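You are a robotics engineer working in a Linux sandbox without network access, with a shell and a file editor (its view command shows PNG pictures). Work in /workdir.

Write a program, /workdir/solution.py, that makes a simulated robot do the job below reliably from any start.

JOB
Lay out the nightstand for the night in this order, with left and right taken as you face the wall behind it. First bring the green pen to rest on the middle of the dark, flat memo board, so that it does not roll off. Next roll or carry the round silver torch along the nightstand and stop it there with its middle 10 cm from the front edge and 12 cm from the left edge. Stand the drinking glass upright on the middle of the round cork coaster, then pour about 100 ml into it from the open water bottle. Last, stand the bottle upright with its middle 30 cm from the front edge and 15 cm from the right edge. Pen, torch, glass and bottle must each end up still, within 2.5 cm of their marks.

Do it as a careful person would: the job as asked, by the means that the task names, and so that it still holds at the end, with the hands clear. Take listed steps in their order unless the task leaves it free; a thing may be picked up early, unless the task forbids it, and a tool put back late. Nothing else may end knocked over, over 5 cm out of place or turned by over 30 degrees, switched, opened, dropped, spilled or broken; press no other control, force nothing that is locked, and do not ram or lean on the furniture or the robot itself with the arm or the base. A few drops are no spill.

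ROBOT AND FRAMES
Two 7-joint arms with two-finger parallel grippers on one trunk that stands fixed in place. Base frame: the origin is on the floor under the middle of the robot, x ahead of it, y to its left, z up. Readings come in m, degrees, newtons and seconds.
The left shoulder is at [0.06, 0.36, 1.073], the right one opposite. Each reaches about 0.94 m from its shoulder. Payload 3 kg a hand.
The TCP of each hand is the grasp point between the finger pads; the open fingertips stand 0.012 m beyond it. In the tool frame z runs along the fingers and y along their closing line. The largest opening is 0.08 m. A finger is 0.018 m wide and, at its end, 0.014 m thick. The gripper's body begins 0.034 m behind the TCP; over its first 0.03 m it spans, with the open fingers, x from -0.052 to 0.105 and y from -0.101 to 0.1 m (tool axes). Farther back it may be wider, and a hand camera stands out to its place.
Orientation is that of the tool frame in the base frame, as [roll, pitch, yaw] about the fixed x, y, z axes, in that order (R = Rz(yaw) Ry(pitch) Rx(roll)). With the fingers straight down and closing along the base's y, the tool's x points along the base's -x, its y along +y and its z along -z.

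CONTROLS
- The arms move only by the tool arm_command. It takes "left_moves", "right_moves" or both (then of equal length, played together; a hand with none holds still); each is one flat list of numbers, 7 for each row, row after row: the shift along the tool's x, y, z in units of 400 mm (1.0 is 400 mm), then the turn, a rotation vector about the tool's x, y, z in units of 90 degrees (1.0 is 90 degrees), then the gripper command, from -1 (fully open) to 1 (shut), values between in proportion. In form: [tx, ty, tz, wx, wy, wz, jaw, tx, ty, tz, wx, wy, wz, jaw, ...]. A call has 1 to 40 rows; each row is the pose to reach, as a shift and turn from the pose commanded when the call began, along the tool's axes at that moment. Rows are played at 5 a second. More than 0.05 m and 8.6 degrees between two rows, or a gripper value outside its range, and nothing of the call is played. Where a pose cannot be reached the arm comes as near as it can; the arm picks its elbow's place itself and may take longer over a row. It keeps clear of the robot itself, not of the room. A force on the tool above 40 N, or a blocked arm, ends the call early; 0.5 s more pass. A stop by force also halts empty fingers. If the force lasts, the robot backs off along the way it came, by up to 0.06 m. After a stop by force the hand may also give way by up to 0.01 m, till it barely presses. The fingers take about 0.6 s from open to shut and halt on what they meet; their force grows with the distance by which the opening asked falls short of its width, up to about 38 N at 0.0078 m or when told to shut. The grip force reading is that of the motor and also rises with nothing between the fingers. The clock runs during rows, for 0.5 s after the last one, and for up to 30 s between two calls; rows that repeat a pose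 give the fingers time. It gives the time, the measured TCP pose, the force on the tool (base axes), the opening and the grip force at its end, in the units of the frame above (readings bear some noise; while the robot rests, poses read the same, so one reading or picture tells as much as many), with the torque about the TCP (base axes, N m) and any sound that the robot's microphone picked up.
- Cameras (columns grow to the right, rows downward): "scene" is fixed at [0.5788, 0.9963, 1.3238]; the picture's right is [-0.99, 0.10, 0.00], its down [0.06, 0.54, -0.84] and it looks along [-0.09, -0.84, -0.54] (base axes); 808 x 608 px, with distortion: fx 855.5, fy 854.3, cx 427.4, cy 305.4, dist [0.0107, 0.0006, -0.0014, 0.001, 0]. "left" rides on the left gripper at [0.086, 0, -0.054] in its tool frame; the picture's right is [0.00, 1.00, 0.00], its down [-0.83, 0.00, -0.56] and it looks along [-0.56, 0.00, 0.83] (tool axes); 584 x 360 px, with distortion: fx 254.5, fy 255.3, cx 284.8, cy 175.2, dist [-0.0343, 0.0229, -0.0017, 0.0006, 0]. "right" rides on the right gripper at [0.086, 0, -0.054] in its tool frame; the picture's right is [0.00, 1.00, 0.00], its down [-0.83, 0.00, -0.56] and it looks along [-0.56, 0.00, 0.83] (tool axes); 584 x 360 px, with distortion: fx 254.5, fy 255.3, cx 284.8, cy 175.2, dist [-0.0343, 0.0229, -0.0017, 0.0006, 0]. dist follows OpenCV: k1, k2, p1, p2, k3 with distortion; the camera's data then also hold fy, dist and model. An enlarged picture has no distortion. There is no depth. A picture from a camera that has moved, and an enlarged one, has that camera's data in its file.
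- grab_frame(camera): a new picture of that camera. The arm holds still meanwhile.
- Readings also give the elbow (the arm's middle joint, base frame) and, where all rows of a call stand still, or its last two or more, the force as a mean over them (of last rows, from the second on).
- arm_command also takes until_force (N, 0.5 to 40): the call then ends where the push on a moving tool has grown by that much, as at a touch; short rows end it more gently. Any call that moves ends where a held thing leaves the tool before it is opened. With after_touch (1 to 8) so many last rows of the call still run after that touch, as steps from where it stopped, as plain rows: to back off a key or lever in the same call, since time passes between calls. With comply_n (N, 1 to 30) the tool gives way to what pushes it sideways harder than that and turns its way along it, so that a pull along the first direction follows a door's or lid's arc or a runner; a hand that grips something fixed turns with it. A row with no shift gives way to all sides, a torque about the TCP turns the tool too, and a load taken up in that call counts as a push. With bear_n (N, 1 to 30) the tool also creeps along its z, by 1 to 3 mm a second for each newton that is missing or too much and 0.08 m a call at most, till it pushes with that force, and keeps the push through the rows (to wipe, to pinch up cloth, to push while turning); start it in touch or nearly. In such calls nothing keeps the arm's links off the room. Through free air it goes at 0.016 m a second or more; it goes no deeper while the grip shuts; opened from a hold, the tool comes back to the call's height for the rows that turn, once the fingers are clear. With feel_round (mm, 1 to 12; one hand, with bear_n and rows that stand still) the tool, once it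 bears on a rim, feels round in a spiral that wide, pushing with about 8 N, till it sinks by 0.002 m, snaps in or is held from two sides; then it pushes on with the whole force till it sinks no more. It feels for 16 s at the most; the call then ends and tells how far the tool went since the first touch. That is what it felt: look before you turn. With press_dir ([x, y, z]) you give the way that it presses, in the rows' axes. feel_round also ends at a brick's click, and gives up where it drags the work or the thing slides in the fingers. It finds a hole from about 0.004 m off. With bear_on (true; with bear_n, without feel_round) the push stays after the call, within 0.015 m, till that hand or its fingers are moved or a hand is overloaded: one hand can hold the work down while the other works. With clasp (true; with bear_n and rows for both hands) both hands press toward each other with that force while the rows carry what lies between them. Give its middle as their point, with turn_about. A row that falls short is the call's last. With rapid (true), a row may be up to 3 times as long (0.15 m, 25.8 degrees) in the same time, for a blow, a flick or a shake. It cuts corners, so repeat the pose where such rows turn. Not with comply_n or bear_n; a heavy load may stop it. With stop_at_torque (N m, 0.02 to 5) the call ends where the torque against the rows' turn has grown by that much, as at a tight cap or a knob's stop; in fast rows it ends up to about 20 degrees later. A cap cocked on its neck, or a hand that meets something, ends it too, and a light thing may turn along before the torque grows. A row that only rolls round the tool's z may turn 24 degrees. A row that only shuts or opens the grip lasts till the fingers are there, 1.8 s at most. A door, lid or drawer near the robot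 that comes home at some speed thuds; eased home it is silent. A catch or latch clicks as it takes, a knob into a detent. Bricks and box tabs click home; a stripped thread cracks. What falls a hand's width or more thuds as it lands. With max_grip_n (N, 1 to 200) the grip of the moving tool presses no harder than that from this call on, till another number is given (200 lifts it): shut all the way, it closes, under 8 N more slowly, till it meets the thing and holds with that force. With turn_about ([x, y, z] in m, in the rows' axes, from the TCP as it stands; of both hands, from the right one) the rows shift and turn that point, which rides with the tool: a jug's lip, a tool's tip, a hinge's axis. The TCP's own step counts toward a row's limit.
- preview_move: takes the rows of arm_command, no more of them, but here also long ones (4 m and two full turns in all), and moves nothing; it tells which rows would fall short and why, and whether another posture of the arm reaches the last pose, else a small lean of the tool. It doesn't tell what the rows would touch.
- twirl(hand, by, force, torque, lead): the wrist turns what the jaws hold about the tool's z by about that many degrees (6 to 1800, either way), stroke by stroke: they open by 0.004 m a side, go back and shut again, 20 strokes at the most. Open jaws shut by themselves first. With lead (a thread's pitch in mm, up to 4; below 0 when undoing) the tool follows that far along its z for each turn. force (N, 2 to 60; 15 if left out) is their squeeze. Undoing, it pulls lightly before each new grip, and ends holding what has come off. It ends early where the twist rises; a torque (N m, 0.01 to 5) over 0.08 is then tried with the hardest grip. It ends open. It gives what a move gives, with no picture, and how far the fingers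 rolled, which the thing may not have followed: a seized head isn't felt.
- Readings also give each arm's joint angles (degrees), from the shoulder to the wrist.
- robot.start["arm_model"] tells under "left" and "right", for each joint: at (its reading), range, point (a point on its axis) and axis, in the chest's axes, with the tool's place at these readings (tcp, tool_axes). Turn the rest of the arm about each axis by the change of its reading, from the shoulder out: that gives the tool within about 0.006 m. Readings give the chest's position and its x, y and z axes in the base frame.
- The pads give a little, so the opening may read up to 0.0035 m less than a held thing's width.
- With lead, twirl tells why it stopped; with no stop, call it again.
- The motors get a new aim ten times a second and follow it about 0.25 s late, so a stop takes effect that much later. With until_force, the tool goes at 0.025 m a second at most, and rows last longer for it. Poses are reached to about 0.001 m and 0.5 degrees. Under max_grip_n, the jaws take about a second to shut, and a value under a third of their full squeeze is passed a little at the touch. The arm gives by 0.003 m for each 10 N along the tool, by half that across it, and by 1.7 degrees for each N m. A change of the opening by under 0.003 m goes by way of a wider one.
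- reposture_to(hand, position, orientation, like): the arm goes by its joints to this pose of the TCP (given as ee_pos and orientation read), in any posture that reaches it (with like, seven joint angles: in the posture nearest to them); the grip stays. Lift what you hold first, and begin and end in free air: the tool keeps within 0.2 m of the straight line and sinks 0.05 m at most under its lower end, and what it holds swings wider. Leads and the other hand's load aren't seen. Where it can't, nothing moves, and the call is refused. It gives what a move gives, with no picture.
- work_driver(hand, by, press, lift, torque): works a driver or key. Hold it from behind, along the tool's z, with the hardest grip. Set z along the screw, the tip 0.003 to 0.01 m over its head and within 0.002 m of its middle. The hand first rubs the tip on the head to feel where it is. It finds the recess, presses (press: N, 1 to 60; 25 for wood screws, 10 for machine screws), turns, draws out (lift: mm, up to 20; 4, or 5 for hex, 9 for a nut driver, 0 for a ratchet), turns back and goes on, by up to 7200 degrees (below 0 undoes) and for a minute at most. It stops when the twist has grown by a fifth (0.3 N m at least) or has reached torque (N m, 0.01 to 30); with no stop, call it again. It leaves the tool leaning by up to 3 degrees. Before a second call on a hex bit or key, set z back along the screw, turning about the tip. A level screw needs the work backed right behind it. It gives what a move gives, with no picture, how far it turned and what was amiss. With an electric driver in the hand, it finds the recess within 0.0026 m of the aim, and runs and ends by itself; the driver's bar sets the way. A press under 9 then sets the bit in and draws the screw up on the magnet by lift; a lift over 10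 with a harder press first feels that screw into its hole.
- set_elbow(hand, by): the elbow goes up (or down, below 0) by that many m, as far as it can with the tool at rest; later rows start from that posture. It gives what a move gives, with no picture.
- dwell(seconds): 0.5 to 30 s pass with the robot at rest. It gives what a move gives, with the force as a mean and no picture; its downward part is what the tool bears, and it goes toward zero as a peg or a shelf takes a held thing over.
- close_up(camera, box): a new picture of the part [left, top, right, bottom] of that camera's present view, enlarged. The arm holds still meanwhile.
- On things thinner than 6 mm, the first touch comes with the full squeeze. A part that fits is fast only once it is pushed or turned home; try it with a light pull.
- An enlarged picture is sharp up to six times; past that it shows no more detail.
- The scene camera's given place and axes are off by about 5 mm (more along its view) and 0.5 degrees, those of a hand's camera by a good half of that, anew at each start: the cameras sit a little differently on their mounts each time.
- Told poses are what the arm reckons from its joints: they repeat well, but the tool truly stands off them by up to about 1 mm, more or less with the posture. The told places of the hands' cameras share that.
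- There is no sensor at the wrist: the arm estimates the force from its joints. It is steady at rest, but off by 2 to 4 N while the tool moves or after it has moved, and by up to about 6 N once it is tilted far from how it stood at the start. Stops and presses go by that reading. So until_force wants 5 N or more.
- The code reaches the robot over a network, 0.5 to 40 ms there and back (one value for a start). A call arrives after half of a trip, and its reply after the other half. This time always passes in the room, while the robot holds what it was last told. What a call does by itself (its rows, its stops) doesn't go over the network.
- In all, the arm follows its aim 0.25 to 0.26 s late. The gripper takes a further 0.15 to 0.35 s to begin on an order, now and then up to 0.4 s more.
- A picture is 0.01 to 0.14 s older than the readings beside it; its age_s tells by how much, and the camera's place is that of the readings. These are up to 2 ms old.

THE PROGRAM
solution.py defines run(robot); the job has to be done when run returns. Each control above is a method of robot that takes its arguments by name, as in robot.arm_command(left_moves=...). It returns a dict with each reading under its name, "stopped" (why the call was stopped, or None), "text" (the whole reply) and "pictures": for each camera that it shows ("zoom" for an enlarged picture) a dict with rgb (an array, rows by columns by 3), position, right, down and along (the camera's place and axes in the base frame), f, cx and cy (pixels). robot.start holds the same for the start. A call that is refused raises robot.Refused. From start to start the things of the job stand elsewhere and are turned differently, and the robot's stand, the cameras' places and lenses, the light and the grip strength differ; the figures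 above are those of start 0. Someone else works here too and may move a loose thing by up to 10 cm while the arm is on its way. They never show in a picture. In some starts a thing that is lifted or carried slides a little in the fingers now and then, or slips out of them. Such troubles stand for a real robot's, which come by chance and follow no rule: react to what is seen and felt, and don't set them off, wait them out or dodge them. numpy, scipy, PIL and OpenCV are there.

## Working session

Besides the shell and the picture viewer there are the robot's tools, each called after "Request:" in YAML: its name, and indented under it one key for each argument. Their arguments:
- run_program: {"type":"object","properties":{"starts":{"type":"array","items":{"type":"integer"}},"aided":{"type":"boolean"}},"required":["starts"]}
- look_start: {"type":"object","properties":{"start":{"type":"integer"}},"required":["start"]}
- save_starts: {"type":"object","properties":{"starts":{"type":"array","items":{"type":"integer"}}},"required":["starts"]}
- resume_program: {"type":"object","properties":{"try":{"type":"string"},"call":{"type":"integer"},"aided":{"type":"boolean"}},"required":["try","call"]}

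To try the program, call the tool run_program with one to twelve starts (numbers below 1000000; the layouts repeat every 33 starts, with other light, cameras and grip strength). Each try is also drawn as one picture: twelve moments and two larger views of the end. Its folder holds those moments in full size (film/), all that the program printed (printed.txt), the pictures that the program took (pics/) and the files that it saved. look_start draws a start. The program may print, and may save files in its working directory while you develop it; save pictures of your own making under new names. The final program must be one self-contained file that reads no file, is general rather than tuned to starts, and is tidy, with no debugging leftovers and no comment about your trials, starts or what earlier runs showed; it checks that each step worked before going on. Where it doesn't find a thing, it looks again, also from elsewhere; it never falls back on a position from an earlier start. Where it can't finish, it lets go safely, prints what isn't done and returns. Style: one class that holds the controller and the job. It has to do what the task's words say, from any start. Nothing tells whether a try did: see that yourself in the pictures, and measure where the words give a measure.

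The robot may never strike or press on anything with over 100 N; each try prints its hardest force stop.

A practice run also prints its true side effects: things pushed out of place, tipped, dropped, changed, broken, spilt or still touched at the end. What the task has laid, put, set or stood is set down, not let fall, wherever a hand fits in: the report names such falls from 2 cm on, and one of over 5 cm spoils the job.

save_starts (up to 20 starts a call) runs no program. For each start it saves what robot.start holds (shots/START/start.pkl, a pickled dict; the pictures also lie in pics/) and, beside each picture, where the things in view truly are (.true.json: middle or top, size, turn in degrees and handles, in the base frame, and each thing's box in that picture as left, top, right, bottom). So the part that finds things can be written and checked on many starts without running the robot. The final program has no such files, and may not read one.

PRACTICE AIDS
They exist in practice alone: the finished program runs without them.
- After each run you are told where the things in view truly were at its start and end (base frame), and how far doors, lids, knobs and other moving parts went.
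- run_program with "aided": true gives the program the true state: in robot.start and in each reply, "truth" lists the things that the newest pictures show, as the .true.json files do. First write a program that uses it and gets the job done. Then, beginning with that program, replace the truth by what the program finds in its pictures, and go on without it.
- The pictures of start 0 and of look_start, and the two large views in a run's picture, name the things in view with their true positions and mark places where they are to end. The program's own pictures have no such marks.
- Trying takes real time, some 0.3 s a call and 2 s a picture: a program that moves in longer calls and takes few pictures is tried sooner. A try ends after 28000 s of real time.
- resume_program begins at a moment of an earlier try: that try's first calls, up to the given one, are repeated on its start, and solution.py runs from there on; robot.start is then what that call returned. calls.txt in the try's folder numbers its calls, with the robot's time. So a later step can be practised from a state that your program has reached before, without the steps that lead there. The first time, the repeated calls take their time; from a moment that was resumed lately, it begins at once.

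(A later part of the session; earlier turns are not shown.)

Request:
run_program:
  starts: [49995,49998,50001,50004,50007,50010,50013,50016,50019,50022,50025]

```text
start 49995: the program ran to its end; ended at 213 s after 118 calls; force stops 0; side effects: none; picture: runs/019_start49995/film.png
truly, at the start (base frame, m): pen middle [0.456, 0.107, 0.555], turned -90.0 degrees; memo board middle [0.54, -0.2, 0.554], turned 0.0 degrees; torch middle [0.427, -0.165, 0.572], turned -90.0 degrees; nightstand top top [0.59, -0.023, 0.55], turned -90.0 degrees; tumbler middle [0.686, -0.151, 0.596], turned -7.0 degrees; coaster middle [0.615, -0.025, 0.553], turned -6.0 degrees; water bottle middle [0.764, -0.051, 0.637], turned 161.0 degrees; make-up-room switch middle [0.792, 0.112, 0.823], turned to -3.5 degrees (shut -4.0, open 4.0); left lamp switch middle [0.792, 0.06, 0.823], turned to -3.5 degrees (shut -4.0, open 4.0); do-not-disturb switch middle [0.792, 0.146, 0.823], turned to -3.5 degrees (shut -4.0, open 4.0); right lamp switch middle [0.792, 0.026, 0.823], turned to -3.5 degrees (shut -4.0, open 4.0); master switch middle [0.792, -0.043, 0.823], turned to 3.5 degrees (shut -4.0, open 4.0); telephone redial key middle [0.606, 0.111, 0.581], slid to -0.0 (shut 0.0, open 0.002); telephone speaker key middle [0.606, 0.074, 0.581], slid to -0.0 (shut 0.0, open 0.002); telephone key 0 middle [0.628, 0.096, 0.583], slid to -0.0 (shut 0.0, open 0.002); telephone key star middle [0.628, 0.114, 0.583], slid to -0.0 (shut 0.0, open 0.002)
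truly, at the end (base frame, m): pen middle [0.538, -0.2, 0.562], turned -105.0 degrees; memo board middle [0.54, -0.2, 0.554], turned 0.0 degrees; torch middle [0.49, 0.133, 0.572], turned -60.0 degrees; nightstand top top [0.59, -0.023, 0.55], turned -90.0 degrees; tumbler middle [0.614, -0.02, 0.602], turned -20.0 degrees; coaster middle [0.615, -0.025, 0.553], turned -6.0 degrees; water bottle middle [0.689, -0.149, 0.637], turned 120.0 degrees; do-not-disturb switch middle [0.792, 0.146, 0.823], turned to -3.5 degrees (shut -4.0, open 4.0); make-up-room switch middle [0.792, 0.112, 0.823], turned to -3.5 degrees (shut -4.0, open 4.0); left lamp switch middle [0.792, 0.06, 0.823], turned to -3.5 degrees (shut -4.0, open 4.0); tote bag middle [0.486, -0.638, 0.724]; right lamp switch middle [0.792, 0.026, 0.823], turned to -3.5 degrees (shut -4.0, open 4.0); master switch middle [0.792, -0.043, 0.823], turned to 3.5 degrees (shut -4.0, open 4.0); left pillow middle [0.684, 0.558, 0.721]
truly, parts that move: make-up-room switch turns from -4 (shut) to 4 (open) degrees: -3.5 at the start, -3.5 to -3.5 on the way, -3.5 at the end; left lamp switch turns from -4 (shut) to 4 (open) degrees: -3.5 at the start, -3.5 to -3.5 on the way, -3.5 at the end; do-not-disturb switch turns from -4 (shut) to 4 (open) degrees: -3.5 at the start, -3.5 to -3.5 on the way, -3.5 at the end; right lamp switch turns from -4 (shut) to 4 (open) degrees: -3.5 at the start, -3.5 to -3.5 on the way, -3.5 at the end; master switch turns from -4 (shut) to 4 (open) degrees: 3.5 at the start, 3.5 to 3.5 on the way, 3.5 at the end; telephone redial key slides from 0 (shut) to 2 (open) mm: -0 at the start, -0 to -0 on the way, -0 at the end; telephone speaker key slides from 0 (shut) to 2 (open) mm: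 -0 at the start, -0 to -0 on the way, -0 at the end; telephone key 0 slides from 0 (shut) to 2 (open) mm: -0 at the start, -0 to -0 on the way, -0 at the end
Done; the glass holds about 101 ml.

start 49998: the program ran to its end; ended at 220 s after 124 calls; force stops 0; side effects: none; picture: runs/019_start49998/film.png
truly, at the start (base frame, m): pen middle [0.596, 0.143, 0.555], turned -90.0 degrees; memo board middle [0.59, -0.15, 0.554], turned 0.0 degrees; torch middle [0.496, -0.095, 0.572], turned -90.0 degrees; nightstand top top [0.64, 0.027, 0.55], turned -90.0 degrees; tumbler middle [0.81, -0.056, 0.596], turned 11.0 degrees; coaster middle [0.64, 0.01, 0.553], turned -90.0 degrees; water bottle middle [0.759, 0.051, 0.637], turned -102.0 degrees; do-not-disturb switch middle [0.842, 0.196, 0.823], turned to -3.5 degrees (shut -4.0, open 4.0); make-up-room switch middle [0.842, 0.162, 0.823], turned to -3.5 degrees (shut -4.0, open 4.0); left lamp switch middle [0.842, 0.11, 0.823], turned to -3.5 degrees (shut -4.0, open 4.0); right lamp switch middle [0.842, 0.076, 0.823], turned to -3.5 degrees (shut -4.0, open 4.0); master switch middle [0.842, 0.007, 0.823], turned to 3.5 degrees (shut -4.0, open 4.0); telephone handset middle [0.731, 0.211, 0.602], turned -90.0 degrees; telephone key 7 middle [0.696, 0.164, 0.585], slid to -0.0 (shut 0.0, open 0.002); telephone key 4 middle [0.713, 0.164, 0.587], slid to -0.0 (shut 0.0, open 0.002); telephone key star middle [0.678, 0.164, 0.583], slid to -0.0 (shut 0.0, open 0.002)
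truly, at the end (base frame, m): pen middle [0.588, -0.151, 0.562], turned -120.0 degrees; memo board middle [0.59, -0.15, 0.554], turned 0.0 degrees; torch middle [0.539, 0.183, 0.572], turned -60.0 degrees; nightstand top top [0.64, 0.027, 0.55], turned -90.0 degrees; tumbler middle [0.641, 0.009, 0.602], turned 27.0 degrees; coaster middle [0.641, 0.009, 0.553], turned -90.0 degrees; water bottle middle [0.739, -0.1, 0.637], turned -102.0 degrees; do-not-disturb switch middle [0.842, 0.196, 0.823], turned to -3.5 degrees (shut -4.0, open 4.0); make-up-room switch middle [0.842, 0.162, 0.823], turned to -3.5 degrees (shut -4.0, open 4.0); left lamp switch middle [0.842, 0.11, 0.823], turned to -3.5 degrees (shut -4.0, open 4.0); right lamp switch middle [0.842, 0.076, 0.823], turned to -3.5 degrees (shut -4.0, open 4.0); tote bag middle [0.536, -0.588, 0.724]; master switch middle [0.842, 0.007, 0.823], turned to 3.5 degrees (shut -4.0, open 4.0); left pillow middle [0.734, 0.608, 0.721]
truly, parts that move: do-not-disturb switch turns from -4 (shut) to 4 (open) degrees: -3.5 at the start, -3.5 to -3.5 on the way, -3.5 at the end; make-up-room switch turns from -4 (shut) to 4 (open) degrees: -3.5 at the start, -3.5 to -3.5 on the way, -3.5 at the end; left lamp switch turns from -4 (shut) to 4 (open) degrees: -3.5 at the start, -3.5 to -3.5 on the way, -3.5 at the end; right lamp switch turns from -4 (shut) to 4 (open) degrees: -3.5 at the start, -3.5 to -3.5 on the way, -3.5 at the end; master switch turns from -4 (shut) to 4 (open) degrees: 3.5 at the start, 3.5 to 3.5 on the way, 3.5 at the end; telephone key 7 slides from 0 (shut) to 2 (open) mm: -0 at the start, -0 to -0 on the way, -0 at the end; telephone key 4 slides from 0 (shut) to 2 (open) mm: -0 at the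 start, -0 to -0 on the way, -0 at the end; telephone key star slides from 0 (shut) to 2 (open) mm: -0 at the start, -0 to -0 on the way, -0 at the end
Done; the glass holds about 103 ml.

start 50001: the program ran to its end; ended at 254 s after 147 calls; force stops 0; side effects: none; picture: runs/019_start50001/film.png
truly, at the start (base frame, m): pen middle [0.529, 0.222, 0.555], turned -90.0 degrees; memo board middle [0.59, -0.15, 0.554], turned 0.0 degrees; torch middle [0.496, -0.026, 0.572], turned -90.0 degrees; nightstand top top [0.64, 0.026, 0.55], turned -90.0 degrees; tumbler middle [0.761, -0.053, 0.596], turned -119.0 degrees; coaster middle [0.64, 0.01, 0.553], turned -90.0 degrees; water bottle middle [0.759, 0.051, 0.637], turned -102.0 degrees; master switch middle [0.842, 0.007, 0.823], turned to 3.5 degrees (shut -4.0, open 4.0); do-not-disturb switch middle [0.842, 0.196, 0.823], turned to -3.5 degrees (shut -4.0, open 4.0); make-up-room switch middle [0.842, 0.162, 0.823], turned to -3.5 degrees (shut -4.0, open 4.0); left lamp switch middle [0.842, 0.11, 0.823], turned to -3.5 degrees (shut -4.0, open 4.0); telephone handset middle [0.732, 0.211, 0.602], turned -90.0 degrees; handset cord middle [0.661, 0.273, 0.557]; telephone redial key middle [0.656, 0.161, 0.581], slid to -0.0 (shut 0.0, open 0.002); right lamp switch middle [0.842, 0.076, 0.823], turned to -3.5 degrees (shut -4.0, open 4.0); lid middle [0.81, -0.17, 0.557], turned -90.0 degrees
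truly, at the end (base frame, m): pen middle [0.589, -0.15, 0.562], turned -90.0 degrees; memo board middle [0.591, -0.15, 0.554], turned 0.0 degrees; torch middle [0.543, 0.182, 0.571], turned -63.0 degrees; nightstand top top [0.64, 0.026, 0.55], turned -90.0 degrees; tumbler middle [0.639, 0.009, 0.602], turned -104.0 degrees; coaster middle [0.64, 0.01, 0.553], turned -90.0 degrees; water bottle middle [0.738, -0.1, 0.637], turned -101.0 degrees; do-not-disturb switch middle [0.842, 0.196, 0.823], turned to -3.5 degrees (shut -4.0, open 4.0); make-up-room switch middle [0.842, 0.162, 0.823], turned to -3.5 degrees (shut -4.0, open 4.0); left lamp switch middle [0.842, 0.11, 0.823], turned to -3.5 degrees (shut -4.0, open 4.0); right lamp switch middle [0.842, 0.076, 0.823], turned to -3.5 degrees (shut -4.0, open 4.0); tote bag middle [0.535, -0.588, 0.724]; master switch middle [0.842, 0.007, 0.823], turned to 3.5 degrees (shut -4.0, open 4.0); left pillow middle [0.734, 0.608, 0.721]
truly, parts that move: master switch turns from -4 (shut) to 4 (open) degrees: 3.5 at the start, 3.5 to 3.5 on the way, 3.5 at the end; do-not-disturb switch turns from -4 (shut) to 4 (open) degrees: -3.5 at the start, -3.5 to -3.5 on the way, -3.5 at the end; make-up-room switch turns from -4 (shut) to 4 (open) degrees: -3.5 at the start, -3.5 to -3.5 on the way, -3.5 at the end; left lamp switch turns from -4 (shut) to 4 (open) degrees: -3.5 at the start, -3.5 to -3.5 on the way, -3.5 at the end; telephone redial key slides from 0 (shut) to 2 (open) mm: -0 at the start, -0 to -0 on the way, -0 at the end; right lamp switch turns from -4 (shut) to 4 (open) degrees: -3.5 at the start, -3.5 to -3.5 on the way, -3.5 at the end; telephone mute key slides from 0 (shut) to 2 (open) mm: -0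 at the start, -0 to -0 on the way, -0 at the end; telephone key star slides from 0 (shut) to 2 (open) mm: -0 at the start, -0 to -0 on the way, -0 at the end
Done; the glass holds about 99 ml.

start 50004: the program ran to its end; ended at 260 s after 141 calls; force stops 0; side effects: none; picture: runs/019_start50004/film.png
truly, at the start (base frame, m): pen middle [0.516, 0.28, 0.555], turned -90.0 degrees; memo board middle [0.59, -0.1, 0.554], turned 0.0 degrees; torch middle [0.502, 0.1, 0.572], turned -90.0 degrees; nightstand top top [0.64, 0.076, 0.55], turned -90.0 degrees; tumbler middle [0.757, -0.021, 0.596], turned -58.0 degrees; coaster middle [0.64, 0.06, 0.553], turned -90.0 degrees; water bottle middle [0.787, 0.09, 0.637], turned 129.0 degrees; make-up-room switch middle [0.842, 0.212, 0.823], turned to -3.5 degrees (shut -4.0, open 4.0); do-not-disturb switch middle [0.842, 0.246, 0.823], turned to -3.5 degrees (shut -4.0, open 4.0); tote bag middle [0.535, -0.538, 0.724]; left lamp switch middle [0.842, 0.16, 0.823], turned to -3.5 degrees (shut -4.0, open 4.0); master switch middle [0.842, 0.057, 0.823], turned to 3.5 degrees (shut -4.0, open 4.0); right lamp switch middle [0.842, 0.126, 0.823], turned to -3.5 degrees (shut -4.0, open 4.0); telephone redial key middle [0.656, 0.211, 0.581], slid to -0.0 (shut 0.0, open 0.002); telephone speaker key middle [0.656, 0.174, 0.581], slid to -0.0 (shut 0.0, open 0.002); near pillow middle [0.763, -0.493, 0.695]
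truly, at the end (base frame, m): pen middle [0.589, -0.1, 0.562], turned -90.0 degrees; memo board middle [0.59, -0.101, 0.554], turned 0.0 degrees; torch middle [0.539, 0.233, 0.572], turned -61.0 degrees; nightstand top top [0.64, 0.076, 0.55], turned -90.0 degrees; tumbler middle [0.637, 0.063, 0.602], turned -73.0 degrees; coaster middle [0.64, 0.06, 0.553], turned -90.0 degrees; water bottle middle [0.739, -0.05, 0.637], turned 159.0 degrees; do-not-disturb switch middle [0.842, 0.246, 0.823], turned to -3.5 degrees (shut -4.0, open 4.0); make-up-room switch middle [0.842, 0.212, 0.823], turned to -3.5 degrees (shut -4.0, open 4.0); left lamp switch middle [0.842, 0.16, 0.823], turned to -3.5 degrees (shut -4.0, open 4.0); right lamp switch middle [0.842, 0.126, 0.823], turned to -3.5 degrees (shut -4.0, open 4.0); tote bag middle [0.535, -0.538, 0.724]; master switch middle [0.842, 0.057, 0.823], turned to 3.5 degrees (shut -4.0, open 4.0); left pillow middle [0.734, 0.658, 0.721]
truly, parts that move: make-up-room switch turns from -4 (shut) to 4 (open) degrees: -3.5 at the start, -3.5 to -3.5 on the way, -3.5 at the end; do-not-disturb switch turns from -4 (shut) to 4 (open) degrees: -3.5 at the start, -3.5 to -3.5 on the way, -3.5 at the end; left lamp switch turns from -4 (shut) to 4 (open) degrees: -3.5 at the start, -3.5 to -3.5 on the way, -3.5 at the end; master switch turns from -4 (shut) to 4 (open) degrees: 3.5 at the start, 3.5 to 3.5 on the way, 3.5 at the end; right lamp switch turns from -4 (shut) to 4 (open) degrees: -3.5 at the start, -3.5 to -3.5 on the way, -3.5 at the end; telephone redial key slides from 0 (shut) to 2 (open) mm: -0 at the start, -0 to -0 on the way, -0 at the end; telephone speaker key slides from 0 (shut) to 2 (open) mm: -0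 at the start, -0 to -0 on the way, -0 at the end; telephone key star slides from 0 (shut) to 2 (open) mm: -0 at the start, -0 to -0 on the way, -0 at the end
Done; the glass holds about 101 ml.

start 50007: the program ran to its end; ended at 219 s after 126 calls; force stops 0; side effects: none; picture: runs/019_start50007/film.png
truly, at the start (base frame, m): pen middle [0.48, 0.027, 0.555], turned -90.0 degrees; memo board middle [0.595, -0.21, 0.554], turned 2.0 degrees; torch middle [0.487, -0.202, 0.572], turned -90.0 degrees; nightstand top top [0.64, -0.023, 0.55], turned -90.0 degrees; tumbler middle [0.73, -0.14, 0.596], turned -90.0 degrees; coaster middle [0.64, -0.04, 0.553], turned -90.0 degrees; water bottle middle [0.806, -0.043, 0.637], turned -49.0 degrees; do-not-disturb switch middle [0.842, 0.146, 0.823], turned to -3.5 degrees (shut -4.0, open 4.0); make-up-room switch middle [0.842, 0.112, 0.823], turned to -3.5 degrees (shut -4.0, open 4.0); left lamp switch middle [0.842, 0.06, 0.823], turned to -3.5 degrees (shut -4.0, open 4.0); right lamp switch middle [0.842, 0.026, 0.823], turned to -3.5 degrees (shut -4.0, open 4.0); master switch middle [0.842, -0.043, 0.823], turned to 3.5 degrees (shut -4.0, open 4.0); tote bag middle [0.536, -0.638, 0.724]; telephone redial key middle [0.656, 0.111, 0.581], slid to -0.0 (shut 0.0, open 0.002); telephone key star middle [0.678, 0.114, 0.583], slid to -0.0 (shut 0.0, open 0.002); telephone speaker key middle [0.656, 0.074, 0.581], slid to -0.0 (shut 0.0, open 0.002)
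truly, at the end (base frame, m): pen middle [0.594, -0.208, 0.562], turned -103.0 degrees; memo board middle [0.595, -0.21, 0.554], turned 2.0 degrees; torch middle [0.539, 0.133, 0.572], turned -60.0 degrees; nightstand top top [0.64, -0.023, 0.55], turned -90.0 degrees; tumbler middle [0.638, -0.041, 0.602], turned -73.0 degrees; coaster middle [0.64, -0.04, 0.553], turned -90.0 degrees; water bottle middle [0.738, -0.149, 0.637], turned -64.0 degrees; do-not-disturb switch middle [0.842, 0.146, 0.823], turned to -3.5 degrees (shut -4.0, open 4.0); make-up-room switch middle [0.842, 0.112, 0.823], turned to -3.5 degrees (shut -4.0, open 4.0); left lamp switch middle [0.842, 0.06, 0.823], turned to -3.5 degrees (shut -4.0, open 4.0); tote bag middle [0.536, -0.638, 0.724]; right lamp switch middle [0.842, 0.026, 0.823], turned to -3.5 degrees (shut -4.0, open 4.0); master switch middle [0.842, -0.043, 0.823], turned to 3.5 degrees (shut -4.0, open 4.0); left pillow middle [0.734, 0.558, 0.721]
truly, parts that move: do-not-disturb switch turns from -4 (shut) to 4 (open) degrees: -3.5 at the start, -3.5 to -3.5 on the way, -3.5 at the end; make-up-room switch turns from -4 (shut) to 4 (open) degrees: -3.5 at the start, -3.5 to -3.5 on the way, -3.5 at the end; left lamp switch turns from -4 (shut) to 4 (open) degrees: -3.5 at the start, -3.5 to -3.5 on the way, -3.5 at the end; right lamp switch turns from -4 (shut) to 4 (open) degrees: -3.5 at the start, -3.5 to -3.5 on the way, -3.5 at the end; master switch turns from -4 (shut) to 4 (open) degrees: 3.5 at the start, 3.5 to 3.5 on the way, 3.5 at the end; telephone redial key slides from 0 (shut) to 2 (open) mm: -0 at the start, -0 to -0 on the way, -0 at the end; telephone key star slides from 0 (shut) to 2 (open)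 mm: -0 at the start, -0 to -0 on the way, -0 at the end; telephone speaker key slides from 0 (shut) to 2 (open) mm: -0 at the start, -0 to -0 on the way, -0 at the end
Done; the glass holds about 99 ml.

start 50010: the program ran to its end; ended at 214 s after 117 calls; force stops 0; side effects: none; picture: runs/019_start50010/film.png
truly, at the start (base frame, m): pen middle [0.562, 0.006, 0.555], turned -90.0 degrees; memo board middle [0.533, -0.201, 0.554], turned 179.0 degrees; torch middle [0.499, 0.073, 0.572], turned -90.0 degrees; nightstand top top [0.64, -0.023, 0.55], turned -90.0 degrees; tumbler middle [0.712, -0.172, 0.596], turned 83.0 degrees; coaster middle [0.64, -0.04, 0.553], turned -90.0 degrees; water bottle middle [0.8, -0.058, 0.637], turned 57.0 degrees; do-not-disturb switch middle [0.842, 0.146, 0.823], turned to -3.5 degrees (shut -4.0, open 4.0); make-up-room switch middle [0.842, 0.112, 0.823], turned to -3.5 degrees (shut -4.0, open 4.0); left lamp switch middle [0.842, 0.06, 0.823], turned to -3.5 degrees (shut -4.0, open 4.0); telephone handset middle [0.731, 0.161, 0.602], turned -90.0 degrees; telephone redial key middle [0.656, 0.111, 0.581], slid to -0.0 (shut 0.0, open 0.002); telephone key star middle [0.678, 0.114, 0.583], slid to -0.0 (shut 0.0, open 0.002); right lamp switch middle [0.842, 0.026, 0.823], turned to -3.5 degrees (shut -4.0, open 4.0); handset cord middle [0.661, 0.223, 0.557]; telephone key 7 middle [0.696, 0.114, 0.585], slid to -0.0 (shut 0.0, open 0.002)
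truly, at the end (base frame, m): pen middle [0.53, -0.202, 0.562], turned -91.0 degrees; memo board middle [0.533, -0.201, 0.554], turned 179.0 degrees; torch middle [0.541, 0.132, 0.572], turned -61.0 degrees; nightstand top top [0.64, -0.023, 0.55], turned -90.0 degrees; tumbler middle [0.638, -0.041, 0.602], turned 101.0 degrees; coaster middle [0.64, -0.04, 0.553], turned -90.0 degrees; water bottle middle [0.741, -0.15, 0.637], turned 57.0 degrees; do-not-disturb switch middle [0.842, 0.146, 0.823], turned to -3.5 degrees (shut -4.0, open 4.0); make-up-room switch middle [0.842, 0.112, 0.823], turned to -3.5 degrees (shut -4.0, open 4.0); left lamp switch middle [0.842, 0.06, 0.823], turned to -3.5 degrees (shut -4.0, open 4.0); right lamp switch middle [0.842, 0.026, 0.823], turned to -3.5 degrees (shut -4.0, open 4.0); tote bag middle [0.536, -0.638, 0.724]; master switch middle [0.842, -0.043, 0.823], turned to 3.5 degrees (shut -4.0, open 4.0); left pillow middle [0.734, 0.558, 0.721]
truly, parts that move: do-not-disturb switch turns from -4 (shut) to 4 (open) degrees: -3.5 at the start, -3.5 to -3.5 on the way, -3.5 at the end; make-up-room switch turns from -4 (shut) to 4 (open) degrees: -3.5 at the start, -3.5 to -3.5 on the way, -3.5 at the end; left lamp switch turns from -4 (shut) to 4 (open) degrees: -3.5 at the start, -3.5 to -3.5 on the way, -3.5 at the end; telephone redial key slides from 0 (shut) to 2 (open) mm: -0 at the start, -0 to -0 on the way, -0 at the end; telephone key star slides from 0 (shut) to 2 (open) mm: -0 at the start, -0 to -0 on the way, -0 at the end; right lamp switch turns from -4 (shut) to 4 (open) degrees: -3.5 at the start, -3.5 to -3.5 on the way, -3.5 at the end; telephone key 7 slides from 0 (shut) to 2 (open) mm: -0 at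 the start, -0 to -0 on the way, -0 at the end; master switch turns from -4 (shut) to 4 (open) degrees: 3.5 at the start, 3.5 to 3.5 on the way, 3.5 at the end
Done; the glass holds about 100 ml.

start 50013: the program ran to its end; ended at 282 s after 158 calls; force stops 0; side effects: none; picture: runs/019_start50013/film.png
truly, at the start (base frame, m): pen middle [0.461, 0.105, 0.555], turned -90.0 degrees; memo board middle [0.556, -0.104, 0.554], turned 124.0 degrees; torch middle [0.502, 0.092, 0.572], turned -90.0 degrees; nightstand top top [0.64, 0.076, 0.55], turned -90.0 degrees; tumbler middle [0.73, -0.04, 0.596], turned -90.0 degrees; coaster middle [0.699, 0.068, 0.553], turned 2.0 degrees; water bottle middle [0.816, 0.027, 0.637], turned 16.0 degrees; make-up-room switch middle [0.842, 0.212, 0.823], turned to -3.5 degrees (shut -4.0, open 4.0); do-not-disturb switch middle [0.842, 0.246, 0.823], turned to -3.5 degrees (shut -4.0, open 4.0); left lamp switch middle [0.842, 0.16, 0.823], turned to -3.5 degrees (shut -4.0, open 4.0); right lamp switch middle [0.842, 0.126, 0.823], turned to -3.5 degrees (shut -4.0, open 4.0); tote bag middle [0.535, -0.538, 0.724]; master switch middle [0.842, 0.057, 0.823], turned to 3.5 degrees (shut -4.0, open 4.0); telephone redial key middle [0.656, 0.211, 0.581], slid to -0.0 (shut 0.0, open 0.002); telephone speaker key middle [0.656, 0.174, 0.581], slid to -0.0 (shut 0.0, open 0.002); telephone key star middle [0.678, 0.214, 0.583], slid to -0.0 (shut 0.0, open 0.002)
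truly, at the end (base frame, m): pen middle [0.557, -0.102, 0.562], turned -146.0 degrees; memo board middle [0.556, -0.104, 0.554], turned 124.0 degrees; torch middle [0.54, 0.229, 0.572], turned -58.0 degrees; nightstand top top [0.64, 0.076, 0.55], turned -90.0 degrees; tumbler middle [0.699, 0.072, 0.602], turned -88.0 degrees; coaster middle [0.699, 0.067, 0.553], turned 2.0 degrees; water bottle middle [0.74, -0.049, 0.637], turned -31.0 degrees; do-not-disturb switch middle [0.842, 0.246, 0.823], turned to -3.5 degrees (shut -4.0, open 4.0); make-up-room switch middle [0.842, 0.212, 0.823], turned to -3.5 degrees (shut -4.0, open 4.0); left lamp switch middle [0.842, 0.16, 0.823], turned to -3.5 degrees (shut -4.0, open 4.0); right lamp switch middle [0.842, 0.126, 0.823], turned to -3.5 degrees (shut -4.0, open 4.0); tote bag middle [0.535, -0.538, 0.724]; master switch middle [0.842, 0.057, 0.823], turned to 3.5 degrees (shut -4.0, open 4.0); left pillow middle [0.734, 0.658, 0.721]
truly, parts that move: make-up-room switch turns from -4 (shut) to 4 (open) degrees: -3.5 at the start, -3.5 to -3.5 on the way, -3.5 at the end; do-not-disturb switch turns from -4 (shut) to 4 (open) degrees: -3.5 at the start, -3.5 to -3.5 on the way, -3.5 at the end; left lamp switch turns from -4 (shut) to 4 (open) degrees: -3.5 at the start, -3.5 to -3.5 on the way, -3.5 at the end; right lamp switch turns from -4 (shut) to 4 (open) degrees: -3.5 at the start, -3.5 to -3.5 on the way, -3.5 at the end; master switch turns from -4 (shut) to 4 (open) degrees: 3.5 at the start, 3.5 to 3.5 on the way, 3.5 at the end; telephone redial key slides from 0 (shut) to 2 (open) mm: -0 at the start, -0 to -0 on the way, -0 at the end; telephone speaker key slides from 0 (shut) to 2 (open)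 mm: -0 at the start, -0 to -0 on the way, -0 at the end; telephone key star slides from 0 (shut) to 2 (open) mm: -0 at the start, -0 to -0 on the way, -0 at the end
Done; the glass holds about 99 ml.

start 50016: the program ran to its end; ended at 690 s after 348 calls; force stops 0; side effects: none; picture: runs/019_start50016/film.png
truly, at the start (base frame, m): pen middle [0.599, 0.23, 0.555], turned -90.0 degrees; memo board middle [0.59, -0.1, 0.554], turned 0.0 degrees; torch middle [0.485, 0.192, 0.572], turned -90.0 degrees; nightstand top top [0.64, 0.076, 0.55], turned -90.0 degrees; tumbler middle [0.73, -0.058, 0.596], turned 166.0 degrees; coaster middle [0.64, 0.06, 0.553], turned -90.0 degrees; water bottle middle [0.792, 0.06, 0.637], turned 44.0 degrees; make-up-room switch middle [0.842, 0.212, 0.823], turned to -3.5 degrees (shut -4.0, open 4.0); do-not-disturb switch middle [0.842, 0.246, 0.823], turned to -3.5 degrees (shut -4.0, open 4.0); left lamp switch middle [0.842, 0.16, 0.823], turned to -3.5 degrees (shut -4.0, open 4.0); right lamp switch middle [0.842, 0.126, 0.823], turned to -3.5 degrees (shut -4.0, open 4.0); master switch middle [0.842, 0.057, 0.823], turned to 3.5 degrees (shut -4.0, open 4.0); telephone redial key middle [0.656, 0.211, 0.581], slid to -0.0 (shut 0.0, open 0.002); telephone key star middle [0.678, 0.214, 0.583], slid to -0.0 (shut 0.0, open 0.002); telephone speaker key middle [0.656, 0.174, 0.581], slid to -0.0 (shut 0.0, open 0.002); telephone key 0 middle [0.678, 0.195, 0.583], slid to -0.0 (shut 0.0, open 0.002)
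truly, at the end (base frame, m): pen middle [0.589, -0.1, 0.562], turned -89.0 degrees; memo board middle [0.591, -0.105, 0.554], turned 1.0 degrees; torch middle [0.539, 0.23, 0.572], turned -60.0 degrees; nightstand top top [0.64, 0.076, 0.55], turned -90.0 degrees; tumbler middle [0.641, 0.06, 0.602], turned 98.0 degrees; coaster middle [0.64, 0.06, 0.553], turned -90.0 degrees; water bottle middle [0.74, -0.049, 0.637], turned 23.0 degrees; do-not-disturb switch middle [0.842, 0.246, 0.823], turned to -3.5 degrees (shut -4.0, open 4.0); make-up-room switch middle [0.842, 0.212, 0.823], turned to -3.5 degrees (shut -4.0, open 4.0); left lamp switch middle [0.842, 0.16, 0.823], turned to -3.5 degrees (shut -4.0, open 4.0); tote bag middle [0.535, -0.538, 0.724]; right lamp switch middle [0.842, 0.126, 0.823], turned to -3.5 degrees (shut -4.0, open 4.0); master switch middle [0.842, 0.057, 0.823], turned to 3.5 degrees (shut -4.0, open 4.0); left pillow middle [0.734, 0.658, 0.721]
truly, parts that move: make-up-room switch turns from -4 (shut) to 4 (open) degrees: -3.5 at the start, -3.5 to -3.5 on the way, -3.5 at the end; do-not-disturb switch turns from -4 (shut) to 4 (open) degrees: -3.5 at the start, -3.5 to -3.5 on the way, -3.5 at the end; left lamp switch turns from -4 (shut) to 4 (open) degrees: -3.5 at the start, -3.5 to -3.5 on the way, -3.5 at the end; right lamp switch turns from -4 (shut) to 4 (open) degrees: -3.5 at the start, -3.5 to -3.5 on the way, -3.5 at the end; master switch turns from -4 (shut) to 4 (open) degrees: 3.5 at the start, 3.5 to 3.5 on the way, 3.5 at the end; telephone redial key slides from 0 (shut) to 2 (open) mm: -0 at the start, -0 to -0 on the way, -0 at the end; telephone key star slides from 0 (shut) to 2 (open) mm: -0 at the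 start, -0 to -0 on the way, -0 at the end; telephone speaker key slides from 0 (shut) to 2 (open) mm: -0 at the start, -0 to -0 on the way, -0 at the end
Done; the glass holds about 98 ml.

start 50019: the program ran to its end; ended at 255 s after 137 calls; force stops 0; side effects: none; picture: runs/019_start50019/film.png
truly, at the start (base frame, m): pen middle [0.603, 0.145, 0.555], turned -90.0 degrees; memo board middle [0.59, -0.2, 0.554], turned 0.0 degrees; torch middle [0.471, -0.155, 0.572], turned -90.0 degrees; nightstand top top [0.64, -0.024, 0.55], turned -90.0 degrees; tumbler middle [0.75, -0.11, 0.596], turned 172.0 degrees; coaster middle [0.64, -0.04, 0.553], turned -90.0 degrees; water bottle middle [0.786, -0.006, 0.637], turned -95.0 degrees; do-not-disturb switch middle [0.842, 0.146, 0.823], turned to -3.5 degrees (shut -4.0, open 4.0); make-up-room switch middle [0.842, 0.112, 0.823], turned to -3.5 degrees (shut -4.0, open 4.0); master switch middle [0.842, -0.043, 0.823], turned to 3.5 degrees (shut -4.0, open 4.0); left lamp switch middle [0.842, 0.06, 0.823], turned to -3.5 degrees (shut -4.0, open 4.0); telephone redial key middle [0.656, 0.111, 0.581], slid to -0.0 (shut 0.0, open 0.002); telephone handset middle [0.731, 0.161, 0.602], turned -90.0 degrees; telephone key star middle [0.678, 0.114, 0.583], slid to -0.0 (shut 0.0, open 0.002); handset cord middle [0.661, 0.223, 0.557]; telephone key 7 middle [0.696, 0.114, 0.585], slid to -0.0 (shut 0.0, open 0.002)
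truly, at the end (base frame, m): pen middle [0.588, -0.2, 0.562], turned -135.0 degrees; memo board middle [0.59, -0.2, 0.554], turned 0.0 degrees; torch middle [0.537, 0.131, 0.572], turned -61.0 degrees; nightstand top top [0.64, -0.024, 0.55], turned -90.0 degrees; tumbler middle [0.639, -0.04, 0.602], turned -171.0 degrees; coaster middle [0.64, -0.04, 0.553], turned -90.0 degrees; water bottle middle [0.74, -0.149, 0.637], turned -93.0 degrees; do-not-disturb switch middle [0.842, 0.146, 0.823], turned to -3.5 degrees (shut -4.0, open 4.0); make-up-room switch middle [0.842, 0.112, 0.823], turned to -3.5 degrees (shut -4.0, open 4.0); left lamp switch middle [0.842, 0.06, 0.823], turned to -3.5 degrees (shut -4.0, open 4.0); right lamp switch middle [0.842, 0.026, 0.823], turned to -3.5 degrees (shut -4.0, open 4.0); tote bag middle [0.535, -0.638, 0.724]; master switch middle [0.842, -0.043, 0.823], turned to 3.5 degrees (shut -4.0, open 4.0); left pillow middle [0.734, 0.558, 0.721]
truly, parts that move: do-not-disturb switch turns from -4 (shut) to 4 (open) degrees: -3.5 at the start, -3.5 to -3.5 on the way, -3.5 at the end; make-up-room switch turns from -4 (shut) to 4 (open) degrees: -3.5 at the start, -3.5 to -3.5 on the way, -3.5 at the end; master switch turns from -4 (shut) to 4 (open) degrees: 3.5 at the start, 3.5 to 3.5 on the way, 3.5 at the end; left lamp switch turns from -4 (shut) to 4 (open) degrees: -3.5 at the start, -3.5 to -3.5 on the way, -3.5 at the end; telephone redial key slides from 0 (shut) to 2 (open) mm: -0 at the start, -0 to -0 on the way, -0 at the end; telephone key star slides from 0 (shut) to 2 (open) mm: -0 at the start, -0 to -0 on the way, -0 at the end; telephone key 7 slides from 0 (shut) to 2 (open) mm: -0 at the start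, -0 to -0 on the way, -0 at the end; right lamp switch turns from -4 (shut) to 4 (open) degrees: -3.5 at the start, -3.5 to -3.5 on the way, -3.5 at the end
Done; the glass holds about 106 ml.

start 50022: the program ran to its end; ended at 257 s after 144 calls; force stops 0; side effects: none; picture: runs/019_start50022/film.png
truly, at the start (base frame, m): pen middle [0.556, 0.186, 0.555], turned -90.0 degrees; memo board middle [0.59, -0.15, 0.554], turned 0.0 degrees; torch middle [0.491, -0.115, 0.572], turned -90.0 degrees; nightstand top top [0.64, 0.026, 0.55], turned -90.0 degrees; tumbler middle [0.805, -0.071, 0.596], turned -27.0 degrees; coaster middle [0.64, 0.01, 0.553], turned -90.0 degrees; water bottle middle [0.799, 0.037, 0.637], turned -50.0 degrees; do-not-disturb switch middle [0.842, 0.196, 0.823], turned to -3.5 degrees (shut -4.0, open 4.0); make-up-room switch middle [0.842, 0.162, 0.823], turned to -3.5 degrees (shut -4.0, open 4.0); left lamp switch middle [0.842, 0.11, 0.823], turned to -3.5 degrees (shut -4.0, open 4.0); right lamp switch middle [0.842, 0.076, 0.823], turned to -3.5 degrees (shut -4.0, open 4.0); master switch middle [0.842, 0.007, 0.823], turned to 3.5 degrees (shut -4.0, open 4.0); telephone handset middle [0.732, 0.211, 0.602], turned -90.0 degrees; telephone redial key middle [0.656, 0.161, 0.581], slid to -0.0 (shut 0.0, open 0.002); telephone key star middle [0.678, 0.164, 0.583], slid to -0.0 (shut 0.0, open 0.002); telephone key 0 middle [0.678, 0.145, 0.583], slid to -0.0 (shut 0.0, open 0.002)
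truly, at the end (base frame, m): pen middle [0.588, -0.152, 0.562], turned -75.0 degrees; memo board middle [0.59, -0.15, 0.554], turned 0.0 degrees; torch middle [0.54, 0.182, 0.572], turned -60.0 degrees; nightstand top top [0.64, 0.026, 0.55], turned -90.0 degrees; tumbler middle [0.64, 0.013, 0.602], turned -56.0 degrees; coaster middle [0.64, 0.01, 0.553], turned -90.0 degrees; water bottle middle [0.739, -0.099, 0.637], turned -40.0 degrees; do-not-disturb switch middle [0.842, 0.196, 0.823], turned to -3.5 degrees (shut -4.0, open 4.0); make-up-room switch middle [0.842, 0.162, 0.823], turned to -3.5 degrees (shut -4.0, open 4.0); left lamp switch middle [0.842, 0.11, 0.823], turned to -3.5 degrees (shut -4.0, open 4.0); right lamp switch middle [0.842, 0.076, 0.823], turned to -3.5 degrees (shut -4.0, open 4.0); tote bag middle [0.535, -0.588, 0.724]; master switch middle [0.842, 0.007, 0.823], turned to 3.5 degrees (shut -4.0, open 4.0); left pillow middle [0.734, 0.608, 0.721]
truly, parts that move: do-not-disturb switch turns from -4 (shut) to 4 (open) degrees: -3.5 at the start, -3.5 to -3.5 on the way, -3.5 at the end; make-up-room switch turns from -4 (shut) to 4 (open) degrees: -3.5 at the start, -3.5 to -3.5 on the way, -3.5 at the end; left lamp switch turns from -4 (shut) to 4 (open) degrees: -3.5 at the start, -3.5 to -3.5 on the way, -3.5 at the end; right lamp switch turns from -4 (shut) to 4 (open) degrees: -3.5 at the start, -3.5 to -3.5 on the way, -3.5 at the end; master switch turns from -4 (shut) to 4 (open) degrees: 3.5 at the start, 3.5 to 3.5 on the way, 3.5 at the end; telephone redial key slides from 0 (shut) to 2 (open) mm: -0 at the start, -0 to -0 on the way, -0 at the end; telephone key star slides from 0 (shut) to 2 (open) mm: -0 at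 the start, -0 to -0 on the way, -0 at the end; telephone key 0 slides from 0 (shut) to 2 (open) mm: -0 at the start, -0 to -0 on the way, -0 at the end
Done; the glass holds about 97 ml.

start 50025: the program ran to its end; ended at 221 s after 123 calls; force stops 0; side effects: none; picture: runs/019_start50025/film.png
truly, at the start (base frame, m): pen middle [0.531, 0.143, 0.555], turned -90.0 degrees; memo board middle [0.59, -0.2, 0.554], turned 0.0 degrees; torch middle [0.47, -0.077, 0.572], turned -90.0 degrees; nightstand top top [0.64, -0.023, 0.55], turned -90.0 degrees; tumbler middle [0.73, -0.14, 0.596], turned -90.0 degrees; coaster middle [0.64, -0.04, 0.553], turned -90.0 degrees; water bottle middle [0.759, -0.038, 0.637], turned 95.0 degrees; do-not-disturb switch middle [0.842, 0.146, 0.823], turned to -3.5 degrees (shut -4.0, open 4.0); make-up-room switch middle [0.842, 0.112, 0.823], turned to -3.5 degrees (shut -4.0, open 4.0); left lamp switch middle [0.842, 0.06, 0.823], turned to -3.5 degrees (shut -4.0, open 4.0); right lamp switch middle [0.842, 0.026, 0.823], turned to -3.5 degrees (shut -4.0, open 4.0); telephone handset middle [0.731, 0.161, 0.602], turned -90.0 degrees; telephone redial key middle [0.656, 0.111, 0.581], slid to -0.0 (shut 0.0, open 0.002); telephone key star middle [0.678, 0.114, 0.583], slid to -0.0 (shut 0.0, open 0.002); telephone key 7 middle [0.696, 0.114, 0.585], slid to -0.0 (shut 0.0, open 0.002); handset cord middle [0.661, 0.223, 0.557]
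truly, at the end (base frame, m): pen middle [0.587, -0.205, 0.562], turned -89.0 degrees; memo board middle [0.59, -0.2, 0.554], turned 0.0 degrees; torch middle [0.54, 0.131, 0.572], turned -60.0 degrees; nightstand top top [0.64, -0.023, 0.55], turned -90.0 degrees; tumbler middle [0.637, -0.039, 0.602], turned -72.0 degrees; coaster middle [0.64, -0.04, 0.553], turned -90.0 degrees; water bottle middle [0.74, -0.15, 0.637], turned 109.0 degrees; do-not-disturb switch middle [0.842, 0.146, 0.823], turned to -3.5 degrees (shut -4.0, open 4.0); make-up-room switch middle [0.842, 0.112, 0.823], turned to -3.5 degrees (shut -4.0, open 4.0); left lamp switch middle [0.842, 0.06, 0.823], turned to -3.5 degrees (shut -4.0, open 4.0); tote bag middle [0.536, -0.638, 0.724]; right lamp switch middle [0.842, 0.026, 0.823], turned to -3.5 degrees (shut -4.0, open 4.0); master switch middle [0.842, -0.043, 0.823], turned to 3.5 degrees (shut -4.0, open 4.0); left pillow middle [0.734, 0.558, 0.721]
truly, parts that move: do-not-disturb switch turns from -4 (shut) to 4 (open) degrees: -3.5 at the start, -3.5 to -3.5 on the way, -3.5 at the end; make-up-room switch turns from -4 (shut) to 4 (open) degrees: -3.5 at the start, -3.5 to -3.5 on the way, -3.5 at the end; left lamp switch turns from -4 (shut) to 4 (open) degrees: -3.5 at the start, -3.5 to -3.5 on the way, -3.5 at the end; right lamp switch turns from -4 (shut) to 4 (open) degrees: -3.5 at the start, -3.5 to -3.5 on the way, -3.5 at the end; telephone redial key slides from 0 (shut) to 2 (open) mm: -0 at the start, -0 to -0 on the way, -0 at the end; telephone key star slides from 0 (shut) to 2 (open) mm: -0 at the start, -0 to -0 on the way, -0 at the end; telephone key 7 slides from 0 (shut) to 2 (open) mm: -0 at the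 start, -0 to -0 on the way, -0 at the end; master switch turns from -4 (shut) to 4 (open) degrees: 3.5 at the start, 3.5 to 3.5 on the way, 3.5 at the end
Done; the glass holds about 95 ml.
```

```bash
cd /workdir; ls; ls runs | tail -15; wc solution.py; diff solution.py dev/final_v1.py && echo same; ls runs/019_start50016; cat runs/019_start50016/printed.txt
```

```text
dev
pics
runs
shots
solution.py
start0
018_start255
018_start256
018_start257
018_start262
019_start49995
019_start49998
019_start50001
019_start50004
019_start50007
019_start50010
019_start50013
019_start50016
019_start50019
019_start50022
019_start50025
 1178  8192 69882 solution.py
same
calls.txt
film
film.png
pics
printed.txt
solution.py
Done; the glass holds about 98 ml.
```

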